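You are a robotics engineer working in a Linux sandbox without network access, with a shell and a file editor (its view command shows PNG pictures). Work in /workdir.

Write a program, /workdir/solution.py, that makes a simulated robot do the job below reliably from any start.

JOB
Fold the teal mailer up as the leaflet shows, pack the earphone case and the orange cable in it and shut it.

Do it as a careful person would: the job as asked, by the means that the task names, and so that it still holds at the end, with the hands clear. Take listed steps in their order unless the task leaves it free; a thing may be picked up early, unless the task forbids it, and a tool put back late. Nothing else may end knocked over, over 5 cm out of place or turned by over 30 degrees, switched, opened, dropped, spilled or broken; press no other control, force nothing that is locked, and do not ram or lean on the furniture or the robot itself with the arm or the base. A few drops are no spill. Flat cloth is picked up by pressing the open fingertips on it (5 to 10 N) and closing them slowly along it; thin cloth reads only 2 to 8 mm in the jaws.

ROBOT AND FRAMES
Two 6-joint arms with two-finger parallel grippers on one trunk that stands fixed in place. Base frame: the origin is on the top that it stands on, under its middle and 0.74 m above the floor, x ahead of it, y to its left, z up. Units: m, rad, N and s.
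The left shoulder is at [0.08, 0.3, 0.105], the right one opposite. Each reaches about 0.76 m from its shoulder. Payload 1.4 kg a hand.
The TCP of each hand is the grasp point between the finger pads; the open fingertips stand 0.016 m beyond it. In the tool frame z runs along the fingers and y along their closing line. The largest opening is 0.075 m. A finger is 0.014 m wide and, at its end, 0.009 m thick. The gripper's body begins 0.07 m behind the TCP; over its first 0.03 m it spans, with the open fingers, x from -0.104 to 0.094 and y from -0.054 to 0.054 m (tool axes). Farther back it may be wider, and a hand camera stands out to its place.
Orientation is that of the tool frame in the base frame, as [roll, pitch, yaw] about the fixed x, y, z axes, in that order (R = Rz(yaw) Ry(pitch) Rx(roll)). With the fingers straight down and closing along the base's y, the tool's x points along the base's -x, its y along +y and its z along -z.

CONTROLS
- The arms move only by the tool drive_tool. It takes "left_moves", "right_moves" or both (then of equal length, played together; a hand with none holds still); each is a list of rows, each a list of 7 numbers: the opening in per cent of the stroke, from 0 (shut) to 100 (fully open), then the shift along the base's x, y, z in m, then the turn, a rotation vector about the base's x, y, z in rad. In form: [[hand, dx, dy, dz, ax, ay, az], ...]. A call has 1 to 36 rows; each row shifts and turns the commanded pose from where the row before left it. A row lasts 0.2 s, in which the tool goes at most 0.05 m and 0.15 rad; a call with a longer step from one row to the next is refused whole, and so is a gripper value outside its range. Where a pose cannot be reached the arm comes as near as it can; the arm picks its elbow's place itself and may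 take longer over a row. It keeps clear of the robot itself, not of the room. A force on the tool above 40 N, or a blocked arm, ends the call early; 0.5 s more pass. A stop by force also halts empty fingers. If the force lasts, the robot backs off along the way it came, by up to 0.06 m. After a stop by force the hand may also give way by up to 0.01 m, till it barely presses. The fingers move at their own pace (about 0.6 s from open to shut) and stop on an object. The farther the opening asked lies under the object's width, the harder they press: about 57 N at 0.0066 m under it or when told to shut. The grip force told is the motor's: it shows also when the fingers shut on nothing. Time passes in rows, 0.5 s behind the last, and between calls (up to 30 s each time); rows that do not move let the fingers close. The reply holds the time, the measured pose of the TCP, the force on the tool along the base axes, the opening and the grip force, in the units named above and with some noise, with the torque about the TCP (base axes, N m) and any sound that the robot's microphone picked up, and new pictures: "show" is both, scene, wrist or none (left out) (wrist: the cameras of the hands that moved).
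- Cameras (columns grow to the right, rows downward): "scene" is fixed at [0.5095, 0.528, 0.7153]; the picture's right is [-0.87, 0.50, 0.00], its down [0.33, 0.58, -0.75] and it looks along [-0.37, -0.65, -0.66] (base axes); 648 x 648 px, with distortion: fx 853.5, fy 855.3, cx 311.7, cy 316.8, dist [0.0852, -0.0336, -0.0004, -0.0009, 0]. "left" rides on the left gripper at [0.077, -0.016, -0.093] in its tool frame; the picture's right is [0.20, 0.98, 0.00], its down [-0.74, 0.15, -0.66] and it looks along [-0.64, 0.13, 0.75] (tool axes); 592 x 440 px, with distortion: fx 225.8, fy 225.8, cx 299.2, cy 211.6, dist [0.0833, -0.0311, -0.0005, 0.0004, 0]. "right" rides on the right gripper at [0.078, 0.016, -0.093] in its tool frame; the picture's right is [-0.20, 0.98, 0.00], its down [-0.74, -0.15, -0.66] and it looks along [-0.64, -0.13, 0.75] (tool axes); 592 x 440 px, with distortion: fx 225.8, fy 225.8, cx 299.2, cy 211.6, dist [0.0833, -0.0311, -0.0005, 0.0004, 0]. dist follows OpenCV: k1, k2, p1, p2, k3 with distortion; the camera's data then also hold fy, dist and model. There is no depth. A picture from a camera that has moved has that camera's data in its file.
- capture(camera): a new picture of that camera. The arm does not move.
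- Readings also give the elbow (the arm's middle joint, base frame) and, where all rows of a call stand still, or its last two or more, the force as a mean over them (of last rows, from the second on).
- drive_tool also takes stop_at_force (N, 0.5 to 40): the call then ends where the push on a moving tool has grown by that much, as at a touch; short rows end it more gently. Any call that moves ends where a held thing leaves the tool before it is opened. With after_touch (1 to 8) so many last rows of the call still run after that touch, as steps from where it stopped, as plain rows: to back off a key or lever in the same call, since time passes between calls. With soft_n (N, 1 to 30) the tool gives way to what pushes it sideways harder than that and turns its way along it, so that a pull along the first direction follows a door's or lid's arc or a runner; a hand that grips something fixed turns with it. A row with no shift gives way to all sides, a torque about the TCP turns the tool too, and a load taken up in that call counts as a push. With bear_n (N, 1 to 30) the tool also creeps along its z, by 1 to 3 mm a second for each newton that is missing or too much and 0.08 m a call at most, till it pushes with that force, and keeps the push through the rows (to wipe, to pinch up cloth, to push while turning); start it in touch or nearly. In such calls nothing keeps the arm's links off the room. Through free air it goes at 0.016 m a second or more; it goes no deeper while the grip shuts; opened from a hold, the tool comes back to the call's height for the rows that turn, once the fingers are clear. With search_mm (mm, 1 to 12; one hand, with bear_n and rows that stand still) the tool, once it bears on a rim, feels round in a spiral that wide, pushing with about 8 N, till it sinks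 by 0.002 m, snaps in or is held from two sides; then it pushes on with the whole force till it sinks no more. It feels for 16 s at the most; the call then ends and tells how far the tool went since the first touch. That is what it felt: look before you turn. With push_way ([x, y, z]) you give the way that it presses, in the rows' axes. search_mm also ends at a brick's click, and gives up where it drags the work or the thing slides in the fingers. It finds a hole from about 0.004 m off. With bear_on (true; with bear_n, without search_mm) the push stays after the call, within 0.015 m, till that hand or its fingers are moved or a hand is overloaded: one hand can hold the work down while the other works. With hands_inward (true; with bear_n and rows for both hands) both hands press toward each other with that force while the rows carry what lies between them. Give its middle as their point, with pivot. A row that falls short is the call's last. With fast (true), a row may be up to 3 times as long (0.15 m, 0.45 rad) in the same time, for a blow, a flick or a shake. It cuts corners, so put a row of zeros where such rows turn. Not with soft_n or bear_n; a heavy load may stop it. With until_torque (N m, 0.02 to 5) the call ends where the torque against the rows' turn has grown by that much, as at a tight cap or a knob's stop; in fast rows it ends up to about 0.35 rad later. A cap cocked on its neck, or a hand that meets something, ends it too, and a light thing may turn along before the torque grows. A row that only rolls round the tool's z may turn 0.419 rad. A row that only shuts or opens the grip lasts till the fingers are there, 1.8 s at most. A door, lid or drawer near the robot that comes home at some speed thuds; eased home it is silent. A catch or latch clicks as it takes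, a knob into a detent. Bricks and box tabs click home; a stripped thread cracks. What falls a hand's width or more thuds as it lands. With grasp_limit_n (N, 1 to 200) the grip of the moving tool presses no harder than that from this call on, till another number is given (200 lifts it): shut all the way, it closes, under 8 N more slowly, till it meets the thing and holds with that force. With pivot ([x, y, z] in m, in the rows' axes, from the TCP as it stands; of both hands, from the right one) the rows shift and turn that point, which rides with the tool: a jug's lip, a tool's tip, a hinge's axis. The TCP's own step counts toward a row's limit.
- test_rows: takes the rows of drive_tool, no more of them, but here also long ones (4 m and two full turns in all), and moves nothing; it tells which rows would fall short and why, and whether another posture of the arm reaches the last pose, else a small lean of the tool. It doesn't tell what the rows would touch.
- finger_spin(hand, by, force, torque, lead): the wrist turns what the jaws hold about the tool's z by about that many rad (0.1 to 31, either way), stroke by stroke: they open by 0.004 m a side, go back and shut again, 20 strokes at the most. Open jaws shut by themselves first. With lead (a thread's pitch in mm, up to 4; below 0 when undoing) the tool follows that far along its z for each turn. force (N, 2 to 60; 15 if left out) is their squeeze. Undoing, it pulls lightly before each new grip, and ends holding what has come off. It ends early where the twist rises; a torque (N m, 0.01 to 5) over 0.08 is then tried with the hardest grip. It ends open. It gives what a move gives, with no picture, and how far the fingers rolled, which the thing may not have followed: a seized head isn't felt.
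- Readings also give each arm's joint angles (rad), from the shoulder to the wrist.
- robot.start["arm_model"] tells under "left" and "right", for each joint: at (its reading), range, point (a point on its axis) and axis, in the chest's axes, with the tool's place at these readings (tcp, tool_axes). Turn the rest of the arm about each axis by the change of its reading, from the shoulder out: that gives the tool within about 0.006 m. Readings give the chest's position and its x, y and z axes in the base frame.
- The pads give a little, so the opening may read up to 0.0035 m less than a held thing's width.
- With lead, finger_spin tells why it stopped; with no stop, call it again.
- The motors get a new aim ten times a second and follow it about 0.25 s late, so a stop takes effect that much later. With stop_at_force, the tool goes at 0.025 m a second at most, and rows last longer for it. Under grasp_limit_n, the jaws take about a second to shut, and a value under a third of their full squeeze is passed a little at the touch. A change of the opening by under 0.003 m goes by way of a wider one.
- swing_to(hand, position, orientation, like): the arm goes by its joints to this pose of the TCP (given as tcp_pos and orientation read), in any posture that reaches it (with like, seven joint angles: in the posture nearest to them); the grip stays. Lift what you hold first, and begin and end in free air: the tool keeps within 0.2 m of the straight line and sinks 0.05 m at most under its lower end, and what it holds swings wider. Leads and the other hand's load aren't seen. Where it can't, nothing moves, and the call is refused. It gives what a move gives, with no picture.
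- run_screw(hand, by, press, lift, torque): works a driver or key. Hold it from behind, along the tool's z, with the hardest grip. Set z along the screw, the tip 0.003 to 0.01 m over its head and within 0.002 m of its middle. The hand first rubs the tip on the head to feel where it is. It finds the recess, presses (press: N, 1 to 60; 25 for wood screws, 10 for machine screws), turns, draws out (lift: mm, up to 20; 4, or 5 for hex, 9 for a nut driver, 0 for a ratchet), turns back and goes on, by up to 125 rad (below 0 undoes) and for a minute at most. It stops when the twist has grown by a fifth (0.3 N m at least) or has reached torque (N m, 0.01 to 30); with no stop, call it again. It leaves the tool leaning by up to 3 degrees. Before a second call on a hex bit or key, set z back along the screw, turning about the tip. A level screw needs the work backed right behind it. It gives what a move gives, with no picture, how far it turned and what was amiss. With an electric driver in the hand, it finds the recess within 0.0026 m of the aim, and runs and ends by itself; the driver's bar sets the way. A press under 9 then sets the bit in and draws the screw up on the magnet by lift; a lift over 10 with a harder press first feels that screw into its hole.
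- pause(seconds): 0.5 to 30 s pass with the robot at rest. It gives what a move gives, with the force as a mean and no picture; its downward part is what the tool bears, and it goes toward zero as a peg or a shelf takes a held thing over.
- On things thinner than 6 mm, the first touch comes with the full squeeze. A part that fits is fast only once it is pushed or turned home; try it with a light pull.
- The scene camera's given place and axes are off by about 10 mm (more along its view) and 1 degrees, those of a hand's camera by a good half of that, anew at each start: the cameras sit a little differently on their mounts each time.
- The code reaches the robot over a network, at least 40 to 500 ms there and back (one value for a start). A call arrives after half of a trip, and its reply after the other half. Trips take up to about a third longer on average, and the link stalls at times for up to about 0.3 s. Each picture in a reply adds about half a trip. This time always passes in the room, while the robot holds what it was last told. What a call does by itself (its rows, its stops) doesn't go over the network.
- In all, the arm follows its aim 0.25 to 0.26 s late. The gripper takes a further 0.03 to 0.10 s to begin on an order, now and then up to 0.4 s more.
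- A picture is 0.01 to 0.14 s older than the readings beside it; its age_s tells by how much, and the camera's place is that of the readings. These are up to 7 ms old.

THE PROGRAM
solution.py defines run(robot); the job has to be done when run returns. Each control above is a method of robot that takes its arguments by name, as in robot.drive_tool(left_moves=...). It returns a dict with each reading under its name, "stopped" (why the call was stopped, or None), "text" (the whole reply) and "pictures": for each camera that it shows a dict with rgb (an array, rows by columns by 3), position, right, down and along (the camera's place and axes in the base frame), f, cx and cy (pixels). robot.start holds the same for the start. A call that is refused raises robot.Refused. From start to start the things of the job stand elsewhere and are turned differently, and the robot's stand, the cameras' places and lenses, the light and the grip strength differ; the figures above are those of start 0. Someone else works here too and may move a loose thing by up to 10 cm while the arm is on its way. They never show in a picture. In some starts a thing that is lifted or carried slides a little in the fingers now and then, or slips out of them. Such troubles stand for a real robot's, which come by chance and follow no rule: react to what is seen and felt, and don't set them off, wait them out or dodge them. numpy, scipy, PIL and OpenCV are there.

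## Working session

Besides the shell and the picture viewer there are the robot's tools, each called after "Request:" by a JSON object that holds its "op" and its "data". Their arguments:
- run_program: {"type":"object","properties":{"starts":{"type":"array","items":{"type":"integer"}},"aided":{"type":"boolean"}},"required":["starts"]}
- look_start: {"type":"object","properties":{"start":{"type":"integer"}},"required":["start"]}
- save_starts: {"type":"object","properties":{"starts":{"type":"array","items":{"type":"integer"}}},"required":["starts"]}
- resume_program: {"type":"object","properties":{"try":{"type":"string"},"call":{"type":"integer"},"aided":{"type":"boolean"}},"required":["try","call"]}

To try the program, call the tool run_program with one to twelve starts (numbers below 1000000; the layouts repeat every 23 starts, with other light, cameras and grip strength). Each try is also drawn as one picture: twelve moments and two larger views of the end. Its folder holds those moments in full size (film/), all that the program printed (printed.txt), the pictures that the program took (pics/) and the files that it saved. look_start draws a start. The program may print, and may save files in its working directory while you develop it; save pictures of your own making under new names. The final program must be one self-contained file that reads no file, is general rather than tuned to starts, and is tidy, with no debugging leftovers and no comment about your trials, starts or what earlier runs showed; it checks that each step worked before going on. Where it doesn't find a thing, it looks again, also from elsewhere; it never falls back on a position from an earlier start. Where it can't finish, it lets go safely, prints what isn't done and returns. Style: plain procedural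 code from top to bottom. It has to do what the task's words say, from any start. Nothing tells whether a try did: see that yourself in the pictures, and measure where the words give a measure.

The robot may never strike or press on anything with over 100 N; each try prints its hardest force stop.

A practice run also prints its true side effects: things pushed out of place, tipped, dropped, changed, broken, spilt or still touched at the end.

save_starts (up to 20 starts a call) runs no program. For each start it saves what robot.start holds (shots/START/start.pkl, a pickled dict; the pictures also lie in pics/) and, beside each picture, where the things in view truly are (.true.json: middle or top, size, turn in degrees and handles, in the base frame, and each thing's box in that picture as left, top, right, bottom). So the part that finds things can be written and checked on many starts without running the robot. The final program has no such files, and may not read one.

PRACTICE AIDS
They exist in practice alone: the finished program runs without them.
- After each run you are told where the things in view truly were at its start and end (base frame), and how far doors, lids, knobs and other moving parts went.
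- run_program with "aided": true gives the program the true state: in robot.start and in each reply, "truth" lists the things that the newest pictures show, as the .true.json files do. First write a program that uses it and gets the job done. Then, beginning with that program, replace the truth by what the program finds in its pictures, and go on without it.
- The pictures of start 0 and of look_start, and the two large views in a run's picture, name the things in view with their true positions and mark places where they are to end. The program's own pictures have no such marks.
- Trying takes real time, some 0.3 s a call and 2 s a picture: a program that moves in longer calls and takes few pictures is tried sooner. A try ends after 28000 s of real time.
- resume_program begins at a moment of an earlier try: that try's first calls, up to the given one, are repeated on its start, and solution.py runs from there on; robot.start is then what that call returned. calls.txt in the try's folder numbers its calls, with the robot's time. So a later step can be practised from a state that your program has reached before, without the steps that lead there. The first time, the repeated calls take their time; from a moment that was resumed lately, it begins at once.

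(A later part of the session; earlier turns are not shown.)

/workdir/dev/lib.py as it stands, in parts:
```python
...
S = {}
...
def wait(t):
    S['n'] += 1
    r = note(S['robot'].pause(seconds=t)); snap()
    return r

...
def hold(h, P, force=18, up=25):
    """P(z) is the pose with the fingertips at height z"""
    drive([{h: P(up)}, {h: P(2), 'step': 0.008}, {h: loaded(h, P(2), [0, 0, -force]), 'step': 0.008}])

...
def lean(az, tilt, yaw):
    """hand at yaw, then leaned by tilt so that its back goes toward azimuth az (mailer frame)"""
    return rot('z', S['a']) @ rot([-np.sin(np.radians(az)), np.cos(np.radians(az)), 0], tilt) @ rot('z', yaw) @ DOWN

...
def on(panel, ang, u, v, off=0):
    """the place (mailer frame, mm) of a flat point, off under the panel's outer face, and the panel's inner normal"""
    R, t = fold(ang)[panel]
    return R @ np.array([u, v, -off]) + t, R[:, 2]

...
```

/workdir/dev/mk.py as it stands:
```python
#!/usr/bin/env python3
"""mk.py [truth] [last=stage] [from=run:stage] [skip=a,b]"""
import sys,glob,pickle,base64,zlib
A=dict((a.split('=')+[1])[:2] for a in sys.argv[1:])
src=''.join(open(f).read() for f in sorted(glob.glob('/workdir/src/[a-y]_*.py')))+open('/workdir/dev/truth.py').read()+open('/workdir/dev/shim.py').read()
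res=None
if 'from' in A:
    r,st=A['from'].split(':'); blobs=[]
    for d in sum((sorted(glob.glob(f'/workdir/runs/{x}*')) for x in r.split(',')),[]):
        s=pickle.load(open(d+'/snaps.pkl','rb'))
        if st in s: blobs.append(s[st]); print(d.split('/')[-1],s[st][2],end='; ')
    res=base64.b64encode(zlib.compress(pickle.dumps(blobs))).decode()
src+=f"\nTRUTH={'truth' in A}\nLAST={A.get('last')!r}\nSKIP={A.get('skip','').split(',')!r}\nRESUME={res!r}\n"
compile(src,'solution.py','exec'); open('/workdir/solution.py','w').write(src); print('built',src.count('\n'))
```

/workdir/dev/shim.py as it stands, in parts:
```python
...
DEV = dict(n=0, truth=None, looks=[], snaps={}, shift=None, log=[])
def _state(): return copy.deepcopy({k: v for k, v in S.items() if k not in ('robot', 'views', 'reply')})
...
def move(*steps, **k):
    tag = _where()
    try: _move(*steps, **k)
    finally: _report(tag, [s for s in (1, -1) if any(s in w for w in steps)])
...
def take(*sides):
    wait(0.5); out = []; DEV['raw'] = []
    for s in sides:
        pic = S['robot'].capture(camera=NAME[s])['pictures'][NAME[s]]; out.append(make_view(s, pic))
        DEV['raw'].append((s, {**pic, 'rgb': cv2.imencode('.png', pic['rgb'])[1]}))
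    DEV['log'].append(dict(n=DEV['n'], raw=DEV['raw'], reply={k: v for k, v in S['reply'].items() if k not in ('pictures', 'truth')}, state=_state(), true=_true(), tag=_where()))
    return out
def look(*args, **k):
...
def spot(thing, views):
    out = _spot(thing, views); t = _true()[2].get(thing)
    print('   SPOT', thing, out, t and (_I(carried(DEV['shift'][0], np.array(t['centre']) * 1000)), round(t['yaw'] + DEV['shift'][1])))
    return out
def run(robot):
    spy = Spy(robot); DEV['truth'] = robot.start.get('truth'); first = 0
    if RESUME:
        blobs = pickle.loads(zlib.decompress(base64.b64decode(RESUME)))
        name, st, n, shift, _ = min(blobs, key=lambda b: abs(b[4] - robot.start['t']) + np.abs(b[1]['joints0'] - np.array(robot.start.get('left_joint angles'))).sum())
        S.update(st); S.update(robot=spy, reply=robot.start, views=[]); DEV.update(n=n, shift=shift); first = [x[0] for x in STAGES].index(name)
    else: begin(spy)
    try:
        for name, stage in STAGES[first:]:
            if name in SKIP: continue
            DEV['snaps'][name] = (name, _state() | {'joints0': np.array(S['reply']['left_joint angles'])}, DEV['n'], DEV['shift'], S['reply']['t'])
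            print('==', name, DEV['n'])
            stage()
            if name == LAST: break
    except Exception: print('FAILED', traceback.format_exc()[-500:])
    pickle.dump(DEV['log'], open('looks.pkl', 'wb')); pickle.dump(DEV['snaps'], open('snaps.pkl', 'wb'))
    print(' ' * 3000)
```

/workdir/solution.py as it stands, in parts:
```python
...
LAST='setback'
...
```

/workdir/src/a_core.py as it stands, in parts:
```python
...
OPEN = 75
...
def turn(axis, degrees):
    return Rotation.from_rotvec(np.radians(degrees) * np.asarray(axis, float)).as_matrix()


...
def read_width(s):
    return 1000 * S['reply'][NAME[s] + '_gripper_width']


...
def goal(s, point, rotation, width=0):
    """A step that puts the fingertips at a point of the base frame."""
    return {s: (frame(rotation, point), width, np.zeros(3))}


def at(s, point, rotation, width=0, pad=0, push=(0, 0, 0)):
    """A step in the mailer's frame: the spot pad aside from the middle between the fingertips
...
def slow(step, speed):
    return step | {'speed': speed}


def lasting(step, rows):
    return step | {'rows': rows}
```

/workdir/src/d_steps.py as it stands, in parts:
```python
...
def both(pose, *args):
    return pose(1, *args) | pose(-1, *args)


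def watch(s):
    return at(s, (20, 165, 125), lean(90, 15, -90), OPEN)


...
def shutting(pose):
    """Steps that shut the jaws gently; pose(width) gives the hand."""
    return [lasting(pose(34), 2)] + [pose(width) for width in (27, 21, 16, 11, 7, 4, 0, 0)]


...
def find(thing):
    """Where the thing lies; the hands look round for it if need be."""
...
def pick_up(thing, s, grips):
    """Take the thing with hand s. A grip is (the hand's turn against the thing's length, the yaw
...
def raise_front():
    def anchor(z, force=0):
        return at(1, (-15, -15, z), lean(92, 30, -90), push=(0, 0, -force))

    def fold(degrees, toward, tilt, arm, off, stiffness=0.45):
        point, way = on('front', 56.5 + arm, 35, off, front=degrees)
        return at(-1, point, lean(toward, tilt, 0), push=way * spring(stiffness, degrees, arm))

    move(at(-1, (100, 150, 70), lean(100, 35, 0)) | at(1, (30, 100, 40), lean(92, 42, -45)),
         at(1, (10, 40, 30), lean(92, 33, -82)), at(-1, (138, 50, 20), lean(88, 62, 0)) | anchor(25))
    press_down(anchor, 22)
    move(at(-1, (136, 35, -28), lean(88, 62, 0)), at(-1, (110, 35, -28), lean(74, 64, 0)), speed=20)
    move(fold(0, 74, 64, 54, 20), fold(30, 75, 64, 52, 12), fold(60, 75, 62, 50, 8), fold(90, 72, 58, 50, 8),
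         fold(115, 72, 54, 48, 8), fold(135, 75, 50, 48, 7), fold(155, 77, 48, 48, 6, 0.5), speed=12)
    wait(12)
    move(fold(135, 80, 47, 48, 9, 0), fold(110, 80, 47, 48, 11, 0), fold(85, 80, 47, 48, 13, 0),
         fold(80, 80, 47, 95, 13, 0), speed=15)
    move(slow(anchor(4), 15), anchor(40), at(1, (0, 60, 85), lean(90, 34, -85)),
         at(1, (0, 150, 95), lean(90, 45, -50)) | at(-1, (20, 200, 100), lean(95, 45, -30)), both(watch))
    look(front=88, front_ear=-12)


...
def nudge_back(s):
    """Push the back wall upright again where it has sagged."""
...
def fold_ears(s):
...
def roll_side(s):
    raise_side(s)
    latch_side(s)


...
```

```bash
cd /workdir; cat dev/p9.py dev/p10.py
```

```text
TILT=61
BB=88
def Sd(s,p,w,y,roll=0,tilt=None,az=90):
    """hand from the side, jaws along u, w apart; the point y ahead of their middle is at p"""
    R=rot('z',S['a'])@rot('y',roll)@rot('z',-S['a'])@lean(s*az,tilt or TILT,s*(az-180))
    return A(p[0],s*p[1],p[2],R,np.clip(w/0.75,0,100),s*y)

def lid_pt(r,v,L=0,off=-1.5,B=None): return on('L',dict(B=B or BB,L=L),-119.2-r,v,off)[0]

def close(h,P,w0,w1=0):
    ws=[w for w in (34,27,21,16,11,7,4,0,0) if w1<=w<w0]
    return [{h:P(w)} for w in ws]

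def grip_lid(s):
    h=hand(s); P=lambda w,v=68,r=42:Sd(s,lid_pt(r,v),w,0)
    drive([{h:P(75,165,75)},{h:P(75),'step':0.02},{h:P(36),'n':2}]+close(h,P,36)); rp('grip')

def ungrip_lid(s):
    h=hand(s); P=lambda w,v=68,r=42:Sd(s,lid_pt(r,v),w,0)
    drive([{h:P(w)} for w in (8,16,26,40)]+[{h:P(40,165,75)}]); rp('ungrip',[h])

def wing(s,k=0.14):
    h=hand(s)
    def P(f,rho=32,off=3,r=38):
        p,n=on('Wl',dict(B=BB,Wl=f),-119.2-r,82+rho,off)
        w=75 if f<100 else min(75,p[0]-lid_pt(r,0,off=0)[0]+(150-f)*0.7)
        return push(s,Sd(s,p,w,w/2+9*np.clip((110-f)/40,0,1),tilt=np.interp(f,(75,135),(61,70))),n*spring(k,f,rho))
    drive([{h:Sd(s,(-85,170,125),75,46)},P(-20,off=10)]); rp('ready',[h])
    drive([P(0,off=6),P(25),P(50),P(75),P(95)],step=0.012); rp('wing')
    drive([P(115),P(135),P(150)],step=0.012); rp('wing')
    Q=lambda w:Sd(s,lid_pt(30,59,off=-3),w,0,tilt=70)
    drive([{h:Q(w)} for w in (16,11,7,4,0,0)]); rp('pinch')

def unwing(s):
    h=hand(s); Q=lambda w,v,r=30:Sd(s,lid_pt(r,v,off=0),w,-w/2+2,tilt=np.interp(v,(60,110),(70,60)))
    drive([{h:Q(12,59)},{h:Q(25,60)},{h:Q(40,65)},{h:Q(52,78)},{h:Q(55,105,52)},{h:Q(55,160,75)}],step=0.02); rp('let go')

def corner(s,L,T,F=(0,0,0),rho=31,v=35,extra=0,roll=None):
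    a=dict(B=BB,L=L,T=T)
    p,n=on('T',a,-229.1-rho,v,0); q,m=on('L',a,-229.1+rho,v,0); d=p-q
    w=np.linalg.norm(d)+extra
    return push(s,Sd(s,q,w,-w/2,np.degrees(np.arctan2(-d[2],d[0])) if roll is None else roll),F)

def tuck(s,k=0.22):
    h=hand(s)
    def P(f,roll,rho=33,off=6):
        p,n=on('T',dict(B=BB,T=f),-229.1-rho,35,off)
        return push(s,Sd(s,p,75,37.5+9*np.clip((110-f)/60,0,1),roll),n*spring(k,f,rho))
    drive([{h:Sd(s,(-90,150,190),75,46,-10)},{h:Sd(s,(-90,35,205),75,46,-10)}]); rp('ready',[h])
    drive([P(0,-10),P(25,-15),P(50,-20),P(75,-25),P(95,-30)],step=0.012); rp('tuck')
    drive([dict(corner(s,0,100,(0,0,-4),extra=12),n=3),dict(corner(s,0,103,(0,0,-4)),n=3)]); rp('V')

def shut(s):
    h=hand(s)
    for Ls in ((12,24,36),(48,58),(64,69)):
        drive([corner(s,L,120,(0,0,-4)) for L in Ls],step=0.012); rp('lid',[h])
    P=lambda L,w,roll,D:push(s,Sd(s,lid_pt(80,35,L,6),w,-w/2-4,roll),(0,0,-D))
    drive([dict(P(72,55,28,3),n=3),dict(P(80,70,5,4),n=3)]); rp('free',[h])
    drive([P(92,70,0,8)],step=0.008); rp('down',[h]); wait(8); rp('held',[h])
    drive([{h:Sd(s,(20,35,85),70,-39),'step':0.01},{h:Sd(s,(20,150,130),70,-39)}]); rp('off',[h]); wait(5); rp('end',[h])

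def follow(way,gain=0.8,most=12,tag=None,**kw):
    """drive through the poses one at a time, adding to each command what the joints have lagged so far"""
    lag=S.setdefault('lag',{})
    for w in way:
        cmd={}; want={}
        for h in HANDS:
            if h in w:
                want[h]=ik(h,*w[h][:2],joints(h))[0]
                p,R,_,_=fk(h,want[h]+lag.get(h,0)); cmd[h]=(p,R,w[h][2])
        drive([cmd],step=0.012,**kw)
        for h in want:
            d=lag.get(h,0)+gain*(want[h]-joints(h))
            over=np.abs(KP*d/(most*np.array([.35,.35,.35,.22,.2,.06]))).max()
            lag[h]=d/max(over,1)
        if tag:
            rp(tag+' '+' '.join(str(qerr(h)[1]) for h in want),list(want))

def tuck(s):
    h,k=hand(s),hand(-s); H=Sd(-s,lid_pt(30,59,off=-3),0,0,tilt=70)
    def P(f,roll,rho=36,off=6):
        p,n=on('T',dict(B=BB,T=f),-229.1-rho,35,off)
        return {h:Sd(s,p,75,37.5+9*np.clip((110-f)/60,0,1),roll),k:H}
    drive([{h:Sd(s,(-90,150,190),75,46,-10)},{h:Sd(s,(-90,35,210),75,46,-10)}]); rp('ready',[h])
    S['lag']={}
    follow([P(0,-10),P(15,-10),P(30,-15),P(42,-15),P(54,-20),P(66,-20),P(78,-25),P(90,-30),P(100,-30)],tag='tuck')
    follow([{**corner(s,0,100,extra=14),k:H},{**corner(s,0,103),k:H}],tag='V')

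def lid_hold(s,w=0,v=62,r=42): return Sd(s,lid_pt(r,v),w,0)
def wing_hold(s,w=0): return Sd(s,lid_pt(32,58,off=-3),w,0,tilt=70)

def grip_lid(s):
    h=hand(s); P=lambda w,v=62,r=42:lid_hold(s,w,v,r)
    drive([{h:P(75,165,75)},{h:P(75),'step':0.02},{h:P(36),'n':2}]+close(h,P,36)); rp('grip')

def ungrip_lid(s):
    h=hand(s); P=lambda w,v=62,r=42:lid_hold(s,w,v,r)
    drive([{h:P(w)} for w in (8,16,26,40)]+[{h:P(40,165,75)}]); rp('ungrip',[h])

def wing(s,H):
    h,k=hand(s),hand(-s)
    def P(f,rho=41,r=54,off=3):
        p,n=on('Wl',dict(B=BB,Wl=f),-119.2-r,82+rho,off)
        w=75 if f<100 else min(75,p[0]-lid_pt(r,0,off=0)[0]+(150-f)*0.7)
        return {h:Sd(s,p,w,w/2+9*np.clip((110-f)/40,0,1),tilt=np.interp(f,(75,135),(61,70))),k:H}
    drive([{h:Sd(s,(-85,170,125),75,46)},P(-20,off=10)]); rp('ready',[h])
    S['lag']={}
    follow([P(8),P(26),P(44),P(62),P(80,40),P(98,38,50),P(116,35,45),P(135,32,40)],tag='wing')
    drive([{h:wing_hold(s,w),k:H} for w in (24,16,11,7,4,0,0)],step=0.012); rp('pinch')

def unwing(s):
    h=hand(s); Q=lambda w,v,r=32:Sd(s,lid_pt(r,v,off=0),w,-w/2+2,tilt=np.interp(v,(60,110),(70,60)))
    drive([{h:Q(12,58)},{h:Q(25,60)},{h:Q(40,65)},{h:Q(52,78)},{h:Q(55,105,45)},{h:Q(55,160,75)}],step=0.02); rp('let go')

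def tuck(s,H):
    h,k=hand(s),hand(-s)
    def P(f,roll,rho=38,off=6):
        p,n=on('T',dict(B=BB,T=f),-229.1-rho,35,off)
        return {h:Sd(s,p,75,37.5+9*np.clip((110-f)/60,0,1),roll),k:H}
    drive([{h:Sd(s,(-90,150,190),75,46,-10)},{h:Sd(s,(-90,35,210),75,46,-10)}]); rp('ready',[h])
    S['lag']={}
    follow([P(5,-10),P(22,-10),P(38,-15),P(54,-20),P(70,-20),P(85,-25),P(100,-30)],tag='tuck')
    follow([{**corner(s,0,100,extra=14),k:H},{**corner(s,0,103),k:H}],tag='V')

def crease(f,M0): return M0*np.interp(f,(-5,12,45,90,150),(0,0.9,1,1.2,1.5))*1000

def wing(s,H):
    h,k=hand(s),hand(-s)
    def P(f,rho=38,r=52,off=3,load=1):
        p,n=on('Wl',dict(B=BB,Wl=f),-119.2-r,82+rho,off); F=n*crease(f,0.09)/rho*load
        w=75 if f<100 else min(75,p[0]-lid_pt(r,0,off=0)[0]+(150-f)*0.6)
        p=p+[6*F[0]-1.5*F[1],0,0]
        return {**push(s,Sd(s,p,w,w/2+9*np.clip((110-f)/40,0,1),tilt=np.interp(f,(75,135),(61,70))),F),**push(-s,H,F*[-1,1,0])}
    drive([{h:Sd(s,(-85,170,125),75,46)},P(-20,off=10)]); rp('ready',[h])
    for w in ([P(0),P(12),P(30)],[P(50)],[P(70)],[P(90)],[P(110,36,48)],[P(130,33,42,load=0.4)]):
        drive(w,step=0.01); rp('wing')
    drive([{h:wing_hold(s,w),k:H} for w in (24,16,11,7,4,0,0)],step=0.012); rp('pinch')

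def corner(s,L,T,F=(0,0,0),rho=31,v=12,extra=0,roll=None):
    a=dict(B=BB,L=L,T=T)
    p,n=on('T',a,-229.1-rho,v,0); q,m=on('L',a,-229.1+rho,v,0); d=p-q
    w=np.linalg.norm(d)+extra
    return push(s,Sd(s,q,w,-w/2,np.degrees(np.arctan2(-d[2],d[0])) if roll is None else roll),F)

def tuck(s,H):
    h,k=hand(s),hand(-s)
    def P(f,roll,rho=36,off=5):
        p,n=on('T',dict(B=BB,T=f),-229.1-rho,12,off); F=n*crease(f,0.13)/rho
        p=p+[3*F[0]-1*F[2],0,0]
        return {**push(s,Sd(s,p,75,37.5+9*np.clip((110-f)/60,0,1),roll),F),**push(-s,H,F*[-1,0,0])}
    drive([{h:Sd(s,(-90,150,190),75,46,-10)},{h:Sd(s,(-90,12,210),75,46,-10)}]); rp('ready',[h])
    for w in ([P(0,-10),P(12,-10),P(30,-10)],[P(50,-15)],[P(70,-20)],[P(90,-25)],[P(102,-30)]):
        drive(w,step=0.01); rp('tuck')
    drive([{**corner(s,0,100,(0,0,-4),extra=14),k:H,'n':3},{**corner(s,0,105,(0,0,-3)),'n':3}]); rp('V')

def shut(s):
    h=hand(s)
    for Ls in ((12,24),(36,48),(58,),(64,69)):
        drive([corner(s,L,120,(0,0,-4)) for L in Ls],step=0.012); rp('lid',[h])
    P=lambda L,w,roll,D:push(s,Sd(s,lid_pt(80,12,L,6),w,-w/2-4,roll),(0,0,-D))
    drive([dict(P(72,55,28,3),n=3),dict(P(80,70,5,4),n=3)]); rp('free',[h])
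    drive([P(92,70,0,8)],step=0.008); rp('down',[h]); wait(8); rp('held',[h])
    drive([{h:Sd(s,(20,12,85),70,-39),'step':0.01},{h:Sd(s,(-10,150,120),70,-39)}]); rp('off',[h]); wait(5); rp('end',[h])

def corner(s,L,T,F=(0,0,0),rho=34,v=12,extra=0,off=0,roll=None):
    a=dict(B=BB,L=L,T=T)
    p,n=on('T',a,-229.1-rho,v,off); q,m=on('L',a,-229.1+rho,v,0); d=p-q
    w=min(75,np.linalg.norm(d)+extra)
    return push(s,Sd(s,p,w,w/2,np.degrees(np.arctan2(-d[2],d[0])) if roll is None else roll),F)

def tuck(s,H):
    h,k=hand(s),hand(-s)
    def P(f,roll,rho=39,w=75,load=1):
        p,n=on('T',dict(B=BB,T=f),-229.1-rho,12,np.interp(f,(0,50),(5,-2))); F=n*crease(f,0.14)/rho*load
        p=p+[3*F[0]-1*F[2],0,0]
        return {**push(s,Sd(s,p,w,w/2+9*np.clip((110-f)/60,0,1),roll),F),**push(-s,H,F*[-1,0,0])}
    drive([{h:Sd(s,(-90,150,190),75,46,-10)},{h:Sd(s,(-90,12,210),75,46,-10)}]); rp('ready',[h])
    for w in ([P(0,-10),P(12,-10),P(30,-10)],[P(50,-15),P(70,-20)],[P(90,-25),P(105,-28)],[P(120,-28,38,58,0.9)],[P(128,-26,37,40,0.7)]):
        drive(w,step=0.01); rp('tuck')
    drive([{**corner(s,0,130,(0,0,-3),off=-2),k:H,'n':3},{**corner(s,0,130,(0,0,-2)),'n':3}]); rp('V')

def shut(s):
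    h=hand(s)
    for Ls in ((12,24),(36,48),(58,),(64,69)):
        drive([corner(s,L,130,(0.5,0,-2)) for L in Ls],step=0.012); rp('lid',[h])
    P=lambda L,w,roll,D:push(s,Sd(s,lid_pt(78,12,L,3),w,-w/2-2,roll),(0,0,-D))
    drive([dict(P(70,42,30,2),n=3)]); rp('free',[h])
    drive([dict(P(72,55,15,2),n=3),dict(P(78,70,0,3),n=3)]); rp('free',[h])
    drive([P(92,70,0,7)],step=0.008); rp('down',[h]); wait(8); rp('held',[h])
    drive([{h:Sd(s,(20,12,75),70,-39),'step':0.01},{h:Sd(s,(20,12,150),70,-39,tilt=50)}]); rp('off',[h]); wait(5); rp('end',[h])

def corner(s,L,T,N=0,rho=31,v=5,extra=4,off=0,roll=None):
    a=dict(B=BB,L=L,T=T)
    p,n=on('T',a,-229.1-rho,v,off); q,m=on('L',a,-229.1+rho,v,0); d=p-q
    w=min(75,np.linalg.norm(d)+extra); e=np.radians(180-BB-L)
    F=-N*np.array([np.cos(e),0,np.sin(e)])+np.interp(L,(0,12,70),(0,0.9,1.2))*m
    return push(s,Sd(s,p,w,w/2,np.degrees(np.arctan2(-d[2],d[0])) if roll is None else roll),F)

def tuck(s,H):
    h,k=hand(s),hand(-s)
    def P(f,roll,rho=38,w=75,load=1):
        p,n=on('T',dict(B=BB,T=f),-229.1-rho,5,np.interp(f,(0,50),(5,-2))); F=n*crease(f,0.14)/rho*load
        p=p+[3*F[0]-1*F[2],0,0]
        return {**push(s,Sd(s,p,w,w/2+9*np.clip((110-f)/60,0,1),roll),F),**push(-s,H,F*[-1,0,0])}
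    drive([{h:Sd(s,(-90,150,190),75,46,-10)},{h:Sd(s,(-90,5,210),75,46,-10)}]); rp('ready',[h])
    for w in ([P(0,-10),P(12,-10),P(30,-10)],[P(50,-15),P(70,-20)],[P(90,-25),P(108,-28,36,66)]):
        drive(w,step=0.01); rp('tuck')
    drive([{**corner(s,0,112,5.5,off=-2),k:H,'n':4}]); rp('V')

def shut(s):
    h,k=hand(s),hand(-s)
    Br=lambda u,v,z:Sd(-s,(u,v,z),0,0,tilt=52,az=118)
    drive([corner(s,L,112,5.5) for L in (12,24,34)],step=0.012); rp('lid',[h]); frame()
    drive([{k:Sd(-s,(-80,140,70),0,0,tilt=55,az=100)},{k:Br(-88,22,38)},{k:Br(-74,22,36),'step':0.008}]); rp('brace')
    for Ls in ((46,),(56,),(64,),(72,)):
        drive([{**corner(s,L,112,6),**push(-s,Br(-72,22,36),(np.interp(L,(40,70),(0.5,2.5)),0,0))} for L in Ls],step=0.012); rp('lid')
    P=lambda L,w,roll,D:push(s,Sd(s,lid_pt(80,5,L,3),w,-w/2-2,roll),(0,0,-D))
    drive([{**P(73,50,25,2),k:Br(-72,22,36),'n':4}]); rp('free',[h])
    drive([dict(P(76,60,10,2),n=3),dict(P(82,70,0,3),n=3)]); rp('free',[h])
    drive([P(92,70,0,7)],step=0.008); rp('down',[h]); wait(8); rp('held',[h])
    drive([{h:Sd(s,(20,5,75),70,-39),k:Br(-85,25,45),'step':0.01},{h:Sd(s,(20,12,150),70,-39,tilt=50),k:Br(-85,150,100)}]); rp('off',[h]); wait(5); rp('end',[h])

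def pack(s,name,width,u,v,pitch,yaw=0):
    h=hand(s); t=S['truth'][name]; c=np.array(t['centre'][:2]+[0.]); y0=(t['yaw']-(-90 if s>0 else 10)+90)%180-90+(-90 if s>0 else 10)
    P=lambda z,g:(c+[0,0,z/1000+0.018],ori(y0),g)
    drive([{h:P(80,100)}],show='wrist'); rp('above',[h])
    drive([{h:P(25,100)},{h:P(5,100),'step':0.01}],show='wrist'); rp('down',[h])
    drive([{h:P(5,0),'n':5}],grasp_limit_n=30); rp('grip',[h])
    B=lambda u,z,p,g=0:A(u,v,z,rot('z',S['a'])@rot('y',p)@ori(-90*s+yaw),g)
    drive([{h:P(88,0),'step':0.02},{h:B(u*.2+4,88,0)}],step=0.03,show='both'); rp('over',[h]); print(S['truth'][name])
    drive([{h:B(u*.5,50,pitch*.5)},{h:B(u*.85,28,pitch)},{h:B(u,6,pitch),'step':0.008}],step=0.015,show='both'); rp('in',[h]); print(S['truth'][name])
    g=(width+7)/0.75
    drive([{h:B(u,6,pitch,g),'n':4},{h:B(u*.85,30,pitch,g)},{h:B(u*.5,50,pitch*.5,g)},{h:B(u*.2+4,88,0,g)}],step=0.015,grasp_limit_n=200,show='both'); rp('out',[h]); print(S['truth'][name])
    drive([{h:M(s,0,190,110,90,40,-80,100)}])
```

```bash
cd /workdir; grep -n "^def on" -A14 dev/lib.py | head -40; grep -n "^def push" -A8 dev/*.py | head -30
cat > src/e_close.py <<'EOF'


# ---------------------------------------------------------------- packing

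def pack(thing, u, v, pitch):
    """Lay the thing on the mailer's bottom, its length along v."""
    s = 1 if find(thing)[1] > S['place'][1] else -1
    move(goal(s, (270, 300 * s, 130), lean(90 * s, 5, -70 * s), OPEN))
    _, rotation = pick_up(thing, s, [(0, -50 * s)])
    width = read_width(s) + 8

    def inside(share, z, width=0):
        return at(s, (4 + share * (u - 4), v, z), turn(Y, share * pitch) @ lean(90, 0, -90), width)

    move(at(s, (0, 260, 70), lean(90, 0, -80)), at(s, (4, 190, 90), lean(90, 0, -90)), inside(0.2, 90), speed=30)
    move(inside(0.5, 50), inside(0.85, 28), slow(inside(1, 7), 8), speed=15)
    move(lasting(inside(1, 7, width), 4), inside(0.85, 30, width), inside(0.5, 50, width), inside(0.2, 90, width),
         speed=15, grasp_limit_n=200)
    S['views'] = take(s)
    spot(thing, S['views'])
    move(watch(s))
    look()


# ---------------------------------------------------------------- the lid

def sideways(s, point, width, pad=0, roll=0, tilt=61, toward=90, push=(0, 0, 0)):
    """The hand comes from the side with its jaws along u."""
    return at(s, point, turn(Y, roll) @ lean(toward, tilt, toward - 180), width, pad, push)


def on_lid(up, v, off=-1.5, lid=0):
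    return on('lid', -119.2 - up, v, off, back=88, lid=lid)[0]


def crease(moment, degrees, arm):
    """The force that bends a fresh crease, which yields at this moment (N m)."""
    return 1000 * moment * np.interp(degrees, (-5, 12, 45, 90, 150), (0, 0.9, 1, 1.2, 1.5)) / arm


def lid_grip(s, push=(0, 0, 0), width=0, v=62, up=42):
    return sideways(s, on_lid(up, v), width, push=push)


def wing_grip(s, push=(0, 0, 0), width=0):
    return sideways(s, on_lid(32, 58, -3), width, tilt=70, push=push)


def grip_lid(s):
    move(lid_grip(s, width=OPEN, v=165, up=75), slow(lid_grip(s, width=OPEN), 20),
         *shutting(lambda width: lid_grip(s, width=width)))


def release_lid(s):
    move(*[lid_grip(s, width=width) for width in (8, 16, 26, 40)], lid_grip(s, width=40, v=165, up=75))


def fold_wing(s, hold):
    """Fold the wing onto the lid and pinch it there, while the other hand holds the lid."""
    def fold(degrees, arm=38, up=52, off=3, load=1):
        point, way = on('wing', -119.2 - up, 82 + arm, off, back=88, wing=degrees)
        push = way * crease(0.09, degrees, arm) * load
        width = OPEN if degrees < 100 else min(OPEN, point[0] - on_lid(up, 0, 0)[0] + (150 - degrees) * 0.6)
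        pad = width / 2 + np.interp(degrees, (70, 110), (9, 0))
        return (sideways(s, point + (6 * push[0] - 1.5 * push[1]) * X, width, pad, 0, np.interp(degrees, (75, 135), (61, 70)), push=push)
                | hold(-s, push * [-1, 1, 0]))

    move(sideways(s, (-85, 170, 125), OPEN, 46), fold(-20, off=10))
    move(fold(0), fold(12), fold(30), speed=10)
    for step in (fold(50), fold(70), fold(90), fold(110, 36, 48), fold(130, 33, 42, load=0.4)):
        move(step, speed=10)
    move(*[wing_grip(s, width=width) | hold(-s) for width in (24, 16, 11, 7, 4, 0, 0)], speed=12)


def release_wing(s):
    def behind(width, v, up=32):
        return sideways(s, on_lid(up, v, 0), width, 2 - width / 2, 0, np.interp(v, (60, 110), (70, 60)))

    move(behind(12, 58), behind(25, 60), behind(40, 65), behind(52, 78), behind(55, 105, 45), behind(55, 160, 75), speed=20)


def corner(s, lid, force, off=0, tuck=112):
    """The jaws span the corner between the lid and its tuck flap."""
    front = on('tuck', -260.1, 5, off, back=88, lid=lid, tuck=tuck)[0]
    behind, way = on('lid', -198.1, 5, back=88, lid=lid)
    span = front - behind
    width = min(OPEN, np.linalg.norm(span) + 4)
    push = -force * turn(Y, 88 + lid - 180)[:, 0] + np.interp(lid, (0, 12, 70), (0, 0.9, 1.2)) * way
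    return sideways(s, front, width, width / 2, np.degrees(np.arctan2(-span[2], span[0])), push=push)


def fold_tuck(s):
    def fold(degrees, roll, arm=38, width=OPEN):
        point, way = on('tuck', -229.1 - arm, 5, np.interp(degrees, (0, 50), (5, -2)), back=88, tuck=degrees)
        push = way * crease(0.14, degrees, arm)
        pad = width / 2 + np.interp(degrees, (50, 110), (9, 0))
        return sideways(s, point + (3 * push[0] - push[2]) * X, width, pad, roll, push=push) | wing_grip(-s, push * [-1, 0, 0])

    move(sideways(s, (-90, 150, 190), OPEN, 46, -10), sideways(s, (-90, 5, 210), OPEN, 46, -10))
    move(fold(0, -10), fold(12, -10), fold(30, -10), speed=10)
    move(fold(50, -15), fold(70, -20), speed=10)
    move(fold(90, -25), fold(108, -28, 36, 66), speed=10)
    move(lasting(corner(s, 0, 5.5, -2) | wing_grip(-s), 4))


def shut_lid(s):
    """Swing the lid down with the tuck flap held in, while the other hand braces the back wall."""
    def brace(u, v=22, z=36, force=0):
        return sideways(-s, (u, v, z), 0, tilt=52, toward=118, push=(force, 0, 0))

    def press(lid, width, roll, force):
        return sideways(s, on_lid(80, 5, 3, lid), width, -width / 2 - 2, roll, push=(0, 0, -force))

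    move(*[corner(s, lid, 5.5) for lid in (12, 24, 34)], speed=12)
    move(sideways(-s, (-80, 140, 70), 0, tilt=55, toward=100), brace(-88, z=38), slow(brace(-74), 8))
    for lid in (46, 56, 64, 72):
        move(corner(s, lid, 6) | brace(-72, force=np.interp(lid, (40, 70), (0.5, 2.5))), speed=12)
    move(lasting(press(73, 50, 25, 2) | brace(-72), 4))
    move(lasting(press(76, 60, 10, 2), 3), lasting(press(82, 70, 0, 3), 3))
    move(press(92, 70, 0, 7), speed=8)
    wait(8)
    move(slow(sideways(s, (20, 5, 75), 70, -39) | brace(-85, 25, 45), 10),
         sideways(s, (20, 12, 150), 70, -39, tilt=50) | brace(-85, 150, 100))
    move(both(watch))
    look(lid=92, tuck=88)


def fold_wings():
    grip_lid(-1)
    look()
    fold_wing(1, lid_grip)
    release_lid(-1)
    fold_wing(-1, wing_grip)
    release_wing(1)
    look(wing=90)


def close_lid():
    fold_tuck(1)
    release_wing(-1)
    look()
    shut_lid(1)
EOF
cat > src/y_run.py <<'EOF'


# ---------------------------------------------------------------- the job

STAGES = [('find', find_blank), ('park', park_case), ('edge', bring_to_edge), ('back', raise_back), ('front', raise_front), ('setback', set_back),
          ('earsR', lambda: fold_ears(-1)), ('earsL', lambda: fold_ears(1)), ('nudge', lambda: nudge_back(1)),
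          ('sideL', lambda: roll_side(1)), ('sideR', lambda: roll_side(-1)), ('centre', centre),
          ('case', lambda: pack('earphone case', 13, 32, -2)), ('cable', lambda: pack('orange cable', -26, 14, 13)),
          ('wings', fold_wings), ('shut', close_lid)]
EOF
python3 - <<'EOF'
import re
p='/workdir/dev/shim.py'; t=open(p).read()
t=t.replace("""            DEV['snaps'][name] = (name, _state() | {'joints0': np.array(S['reply']['left_joint angles'])}, DEV['n'], DEV['shift'], S['reply']['t'])
            print('==', name, DEV['n'])
            stage()
            if name == LAST: break
""","""            DEV['snaps'][name] = (name, _state() | {'joints0': np.array(S['reply']['left_joint angles'])}, DEV['n'], DEV['shift'], S['reply']['t'])
            if done: break
            print('==', name, DEV['n'])
            stage()
            done = name == LAST
""").replace("first = 0\n","first = done = 0\n")
open(p,'w').write(t)
p='/workdir/src/d_steps.py'; t=open(p).read()
t=t.replace("fold(155, 77, 48, 48, 6, 0.5), speed=12)","fold(160, 77, 48, 48, 6, 0.55), speed=12)")
open(p,'w').write(t)
EOF
python3 dev/mk.py truth last=centre
```

```text
339:def on(panel, ang, u, v, off=0):
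340-    """the place (mailer frame, mm) of a flat point, off under the panel's outer face, and the panel's inner normal"""
341-    R, t = fold(ang)[panel]
342-    return R @ np.array([u, v, -off]) + t, R[:, 2]
343-
344-def spring(k, deg, r):
345-    return k * np.radians(0.46 * deg + 5) / (r / 1000) * min(1, max(deg, 0) / 20)
346-
347-def hand(s):
348-    return 'left' if s > 0 else 'right'
349-
350-def push(s, P, F):
351-    return {hand(s): loaded(hand(s), P, np.array(F) * [1, s, 1])}
352-
353-def D(s, p, zdir, xhint, g=0, y=0):
dev/lib.py:322:def push_arc(hinge, sign, v, r, deg, off, R, k=0.55, g=0, y=0, fmax=None):
dev/lib.py-323-    """the command that holds a wall at deg with the fingertip"""
dev/lib.py-324-    u, z = arc(hinge, sign, r, deg, off)
dev/lib.py-325-    f = k * np.radians(0.46 * deg + 5) / (r / 1000) * min(1, deg / 20)
dev/lib.py-326-    if fmax is not None: f = fmax
dev/lib.py-327-    c, s = np.cos(np.radians(deg)), np.sin(np.radians(deg))
dev/lib.py-328-    return A(u, v, z, R, g, y), [-sign * s * f, 0, c * f]
dev/lib.py-329-
dev/lib.py-330-def M(s, u, v, z, az, tilt, yaw, g=0, y=0):
--
dev/lib.py:350:def push(s, P, F):
dev/lib.py-351-    return {hand(s): loaded(hand(s), P, np.array(F) * [1, s, 1])}
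dev/lib.py-352-
dev/lib.py-353-def D(s, p, zdir, xhint, g=0, y=0):
dev/lib.py-354-    m = np.array([1, s, 1])
dev/lib.py-355-    return A(*(np.array(p) * m), aim(np.array(zdir) * m, np.array(xhint) * m), g, s * y)
dev/lib.py-356-
dev/lib.py-357-def rolled(s, P, deg):
dev/lib.py-358-    """the pose P after the box has been tipped about the base's edge on side s, the other side going up"""
built 1245
```

Request:
{"op": "run_program", "data": {"starts": [16,4,9], "aided": true}}

```text
start 16: the program ran to its end; ended at 460 s after 235 calls; force stops 0; side effects: none; picture: runs/075_start16/film.png
truly, at the start (base frame, m): teal mailer middle [0.182, -0.076, 0.002], turned 77.0 degrees; earphone case middle [0.148, 0.215, 0.01], turned 98.0 degrees; teal mailer inside top [0.179, -0.075, 0.003], turned 77.0 degrees; orange cable middle [0.228, -0.438, 0.009], turned 178.0 degrees; yellow cloth middle [0.181, -0.615, 0.006]; teal mailer right inner wall middle [0.226, 0.113, 0.002], turned to 0.0 degrees (shut 90.0, open 0.0); blue towel middle [-0.093, -0.617, 0.01]; teal mailer right wall top middle [0.218, 0.08, 0.002], turned to 0.0 degrees (shut 90.0, open 0.0); teal mailer left inner wall middle [0.139, -0.265, 0.002], turned to 0.0 degrees (shut 90.0, open 0.0); teal mailer right front ear middle [0.292, 0.017, 0.002], turned to -0.0 degrees (shut 90.0, open 0.0); teal mailer right outer wall middle [0.21, 0.046, 0.002], turned to -0.0 degrees (shut 90.0, open 0.0); teal mailer left wall top middle [0.147, -0.232, 0.002], turned to 0.0 degrees (shut 90.0, open 0.0); teal mailer left front ear middle [0.241, -0.207, 0.002], turned to -0.0 degrees (shut 90.0, open 0.0); teal mailer left outer wall middle [0.155, -0.198, 0.002], turned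 to -0.0 degrees (shut 90.0, open 0.0); teal mailer right back ear middle [0.123, 0.056, 0.002], turned to 0.0 degrees (shut 90.0, open 0.0); teal mailer left back ear middle [0.072, -0.169, 0.002], turned to 0.0 degrees (shut 90.0, open 0.0)
truly, at the end (base frame, m): teal mailer middle [0.292, 0.004, 0.002], turned 92.0 degrees; earphone case middle [0.217, 0.291, 0.01], turned 100.0 degrees; teal mailer inside top [0.288, 0.004, 0.003], turned 92.0 degrees; orange cable middle [0.228, -0.438, 0.009], turned 178.0 degrees; teal mailer right inner wall middle [0.288, 0.119, 0.065], turned to 69.0 degrees (shut 90.0, open 0.0); teal mailer right wall top middle [0.287, 0.146, 0.046], turned to 40.7 degrees (shut 90.0, open 0.0); teal mailer left lid wing middle [0.235, -0.102, 0.12], turned to 20.1 degrees (shut 90.0, open 0.0); teal mailer right lid wing middle [0.22, 0.107, 0.119], turned to 0.9 degrees (shut 90.0, open 0.0); teal mailer left wall top middle [0.295, -0.086, 0.065], turned to 80.7 degrees (shut 90.0, open 0.0); teal mailer right front ear middle [0.323, 0.098, 0.033], turned to 83.3 degrees (shut 90.0, open 0.0); teal mailer right outer wall middle [0.288, 0.122, 0.022], turned to 40.7 degrees (shut 90.0, open 0.0); teal mailer left outer wall middle [0.296, -0.089, 0.033], turned to 89.6 degrees (shut 90.0, open 0.0); teal mailer left front ear middle [0.329, -0.085, 0.033], turned to 89.5 degrees (shut 90.0, open 0.0); teal mailer left inner wall middle [0.295, -0.082, 0.035], turned to 98.5 degrees (shut 90.0, open 0.0); teal mailer right back ear middle [0.254, 0.091, 0.034], turned to 94.1 degrees (shut 90.0, open 0.0); teal mailer left back ear middle [0.261, -0.087, 0.034], turned to 89.5 degrees (shut 90.0, open 0.0)
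truly, parts that move: teal mailer right inner wall turns from 90 (shut) to 0 (open) degrees: 0 at the start, 0 to 117.2 on the way, 69 at the end; teal mailer right wall top turns from 90 (shut) to 0 (open) degrees: 0 at the start, 0 to 72 on the way, 40.7 at the end; teal mailer left inner wall turns from 90 (shut) to 0 (open) degrees: 0 at the start, 0 to 113.6 on the way, 98.5 at the end; teal mailer right front ear turns from 90 (shut) to 0 (open) degrees: -0 at the start, -36.8 to 171.2 on the way, 83.3 at the end; teal mailer right outer wall turns from 90 (shut) to 0 (open) degrees: -0 at the start, -0.1 to 91.3 on the way, 40.7 at the end; teal mailer left wall top turns from 90 (shut) to 0 (open) degrees: 0 at the start, 0 to 88.3 on the way, 80.7 at the end; teal mailer left front ear turns from 90 (shut) to 0 (open) degrees: -0 at the start, -36.2 to 166.6 on the way, 89.5 at the end; teal mailer left outer wall turns from 90 (shut) to 0 (open) degrees: -0 at the start, -0 to 90.6 on the way, 89.6 at the end

start 4: the program ran to its end; ended at 560 s after 233 calls; force stops 0; side effects: none; picture: runs/075_start4/film.png
truly, at the start (base frame, m): teal mailer middle [0.212, -0.09, 0.002], turned 70.0 degrees; earphone case middle [0.141, 0.194, 0.01], turned 129.0 degrees; teal mailer inside top [0.209, -0.089, 0.003], turned 70.0 degrees; orange cable middle [0.242, -0.416, 0.009], turned -162.0 degrees; yellow cloth middle [0.181, -0.615, 0.006]; teal mailer right inner wall middle [0.279, 0.092, 0.002], turned to 0.0 degrees (shut 90.0, open 0.0); teal mailer right wall top middle [0.267, 0.06, 0.002], turned to 0.0 degrees (shut 90.0, open 0.0); blue towel middle [-0.093, -0.617, 0.01]; teal mailer right outer wall middle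 [0.255, 0.027, 0.002], turned to -0.0 degrees (shut 90.0, open 0.0); teal mailer right front ear middle [0.333, -0.012, 0.002], turned to -0.0 degrees (shut 90.0, open 0.0); teal mailer right back ear middle [0.171, 0.047, 0.002], turned to 0.0 degrees (shut 90.0, open 0.0); teal mailer left inner wall middle [0.145, -0.273, 0.002], turned to 0.0 degrees (shut 90.0, open 0.0); teal mailer right lid wing middle [0.085, 0.069, 0.002], turned to 0.0 degrees (shut 90.0, open 0.0); teal mailer left wall top middle [0.157, -0.24, 0.002], turned to 0.0 degrees (shut 90.0, open 0.0); teal mailer left front ear middle [0.254, -0.228, 0.002], turned to -0.0 degrees (shut 90.0, open 0.0); teal mailer left outer wall middle [0.169, -0.208, 0.002], turned to -0.0 degrees (shut 90.0, open 0.0)
truly, at the end (base frame, m): teal mailer middle [0.292, 0.01, 0.002], turned 92.0 degrees; earphone case middle [0.221, 0.295, 0.01], turned 101.0 degrees; teal mailer inside top [0.288, 0.01, 0.003], turned 92.0 degrees; orange cable middle [0.242, -0.416, 0.009], turned -162.0 degrees; teal mailer right inner wall middle [0.288, 0.125, 0.066], turned to 68.0 degrees (shut 90.0, open 0.0); teal mailer left wall top middle [0.298, -0.123, 0.054], turned to 44.2 degrees (shut 90.0, open 0.0); teal mailer right wall top middle [0.287, 0.151, 0.046], turned to 39.7 degrees (shut 90.0, open 0.0); teal mailer left inner wall middle [0.297, -0.094, 0.067], turned to 65.6 degrees (shut 90.0, open 0.0); teal mailer left lid wing middle [0.232, -0.096, 0.12], turned to 21.0 degrees (shut 90.0, open 0.0); teal mailer right lid wing middle [0.216, 0.112, 0.119], turned to 0.7 degrees (shut 90.0, open 0.0); teal mailer right outer wall middle [0.288, 0.127, 0.022], turned to 40.7 degrees (shut 90.0,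 open 0.0); teal mailer right front ear middle [0.323, 0.099, 0.033], turned to 95.4 degrees (shut 90.0, open 0.0); teal mailer left outer wall middle [0.297, -0.104, 0.026], turned to 50.3 degrees (shut 90.0, open 0.0); teal mailer left front ear middle [0.33, -0.079, 0.033], turned to 89.4 degrees (shut 90.0, open 0.0); teal mailer right back ear middle [0.253, 0.096, 0.035], turned to 93.7 degrees (shut 90.0, open 0.0); teal mailer left back ear middle [0.26, -0.081, 0.035], turned to 91.9 degrees (shut 90.0, open 0.0)
truly, parts that move: teal mailer right inner wall turns from 90 (shut) to 0 (open) degrees: 0 at the start, 0 to 116.8 on the way, 68 at the end; teal mailer right wall top turns from 90 (shut) to 0 (open) degrees: 0 at the start, 0 to 70.5 on the way, 39.7 at the end; teal mailer right outer wall turns from 90 (shut) to 0 (open) degrees: -0 at the start, -0.1 to 91 on the way, 40.7 at the end; teal mailer right front ear turns from 90 (shut) to 0 (open) degrees: -0 at the start, -39 to 164.4 on the way, 95.4 at the end; teal mailer right back ear turns from 90 (shut) to 0 (open) degrees: 0 at the start, -27.8 to 158.6 on the way, 93.7 at the end; teal mailer left inner wall turns from 90 (shut) to 0 (open) degrees: 0 at the start, 0 to 113.2 on the way, 65.6 at the end; teal mailer right lid wing turns from 90 (shut) to 0 (open) degrees: 0 at the start, 0 to 0.9 on the way, 0.7 at the end; teal mailer left wall top turns from 90 (shut) to 0 (open) degrees: 0 at the start, 0 to 76.7 on the way, 44.2 at the end

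start 9: the program ran to its end; ended at 485 s after 233 calls; force stops 0; side effects: none; picture: runs/075_start9/film.png
truly, at the start (base frame, m): teal mailer middle [0.25, -0.163, 0.002], turned 95.0 degrees; earphone case middle [0.128, 0.187, 0.01], turned 129.0 degrees; teal mailer inside top [0.246, -0.163, 0.003], turned 95.0 degrees; orange cable middle [0.155, -0.442, 0.009], turned 168.0 degrees; teal mailer left front ear middle [0.347, -0.27, 0.002], turned to -0.0 degrees (shut 90.0, open 0.0); teal mailer left wall top middle [0.264, -0.322, 0.002], turned to 0.0 degrees (shut 90.0, open 0.0); teal mailer left outer wall middle [0.261, -0.288, 0.002], turned to -0.0 degrees (shut 90.0, open 0.0); teal mailer left inner wall middle [0.268, -0.356, 0.002], turned to 0.0 degrees (shut 90.0, open 0.0); teal mailer front wall middle [0.337, -0.155, 0.002], turned to 0.0 degrees (shut 90.0, open 0.0); teal mailer left back ear middle [0.174, -0.286, 0.002], turned to 0.0 degrees (shut 90.0, open 0.0); teal mailer right front ear middle [0.325, -0.041, 0.002], turned to -0.0 degrees (shut 90.0, open 0.0); teal mailer back wall middle [0.162, -0.171, 0.002], turned to -0.0 degrees (shut 90.0, open 0.0); teal mailer right inner wall middle [0.232, 0.03, 0.002], turned to 0.0 degrees (shut 90.0, open 0.0); teal mailer left lid wing middle [0.085, -0.284, 0.002], turned to 0.0 degrees (shut 90.0, open 0.0); teal mailer lid middle [0.076, -0.179, 0.002], turned to -0.0 degrees (shut 90.0, open 0.0); yellow cloth middle [0.181, -0.615, 0.006]
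truly, at the end (base frame, m): teal mailer middle [0.312, 0.004, 0.002], turned 89.0 degrees; earphone case middle [0.243, 0.294, 0.01], turned 101.0 degrees; teal mailer inside top [0.308, 0.004, 0.003], turned 89.0 degrees; orange cable middle [0.155, -0.442, 0.009], turned 168.0 degrees; teal mailer right lid wing middle [0.246, 0.111, 0.119], turned to 0.6 degrees (shut 90.0, open 0.0); teal mailer left lid wing middle [0.263, -0.087, 0.121], turned to 65.3 degrees (shut 90.0, open 0.0); teal mailer right wall top middle [0.313, 0.095, 0.065], turned to 87.1 degrees (shut 90.0, open 0.0); teal mailer left wall top middle [0.31, -0.086, 0.066], turned to 69.5 degrees (shut 90.0, open 0.0); teal mailer right outer wall middle [0.313, 0.098, 0.033], turned to 89.5 degrees (shut 90.0, open 0.0); teal mailer right front ear middle [0.347, 0.094, 0.034], turned to 89.5 degrees (shut 90.0, open 0.0); teal mailer left front ear middle [0.344, -0.086, 0.034], turned to 89.5 degrees (shut 90.0, open 0.0); teal mailer left outer wall middle [0.31, -0.089, 0.033], turned to 89.8 degrees (shut 90.0, open 0.0); teal mailer right inner wall middle [0.313, 0.091, 0.034], turned to 92.2 degrees (shut 90.0, open 0.0); teal mailer left inner wall middle [0.31, -0.082, 0.036], turned to 108.8 degrees (shut 90.0, open 0.0); teal mailer right back ear middle [0.279, 0.095, 0.034], turned to 89.4 degrees (shut 90.0, open 0.0); teal mailer left back ear middle [0.276, -0.085, 0.034], turned to 89.5 degrees (shut 90.0, open 0.0)
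truly, parts that move: teal mailer left front ear turns from 90 (shut) to 0 (open) degrees: -0 at the start, -31.2 to 171.5 on the way, 89.5 at the end; teal mailer left wall top turns from 90 (shut) to 0 (open) degrees: 0 at the start, 0 to 92.7 on the way, 69.5 at the end; teal mailer left outer wall turns from 90 (shut) to 0 (open) degrees: -0 at the start, -0 to 90.4 on the way, 89.8 at the end; teal mailer left inner wall turns from 90 (shut) to 0 (open) degrees: 0 at the start, 0 to 110.5 on the way, 108.8 at the end; teal mailer front wall turns from 90 (shut) to 0 (open) degrees: 0 at the start, -2 to 147.8 on the way, 85.5 at the end; teal mailer left back ear turns from 90 (shut) to 0 (open) degrees: 0 at the start, -27.5 to 136.1 on the way, 89.5 at the end; teal mailer right front ear turns from 90 (shut) to 0 (open) degrees: -0 at the start, -31.2 to 163.7 on the way, 89.5 at the end; teal mailer back wall turns from 90 (shut) to 0 (open) degrees: -0 at the start, -0.8 to 147.6 on the way, 84.6 at the end
```

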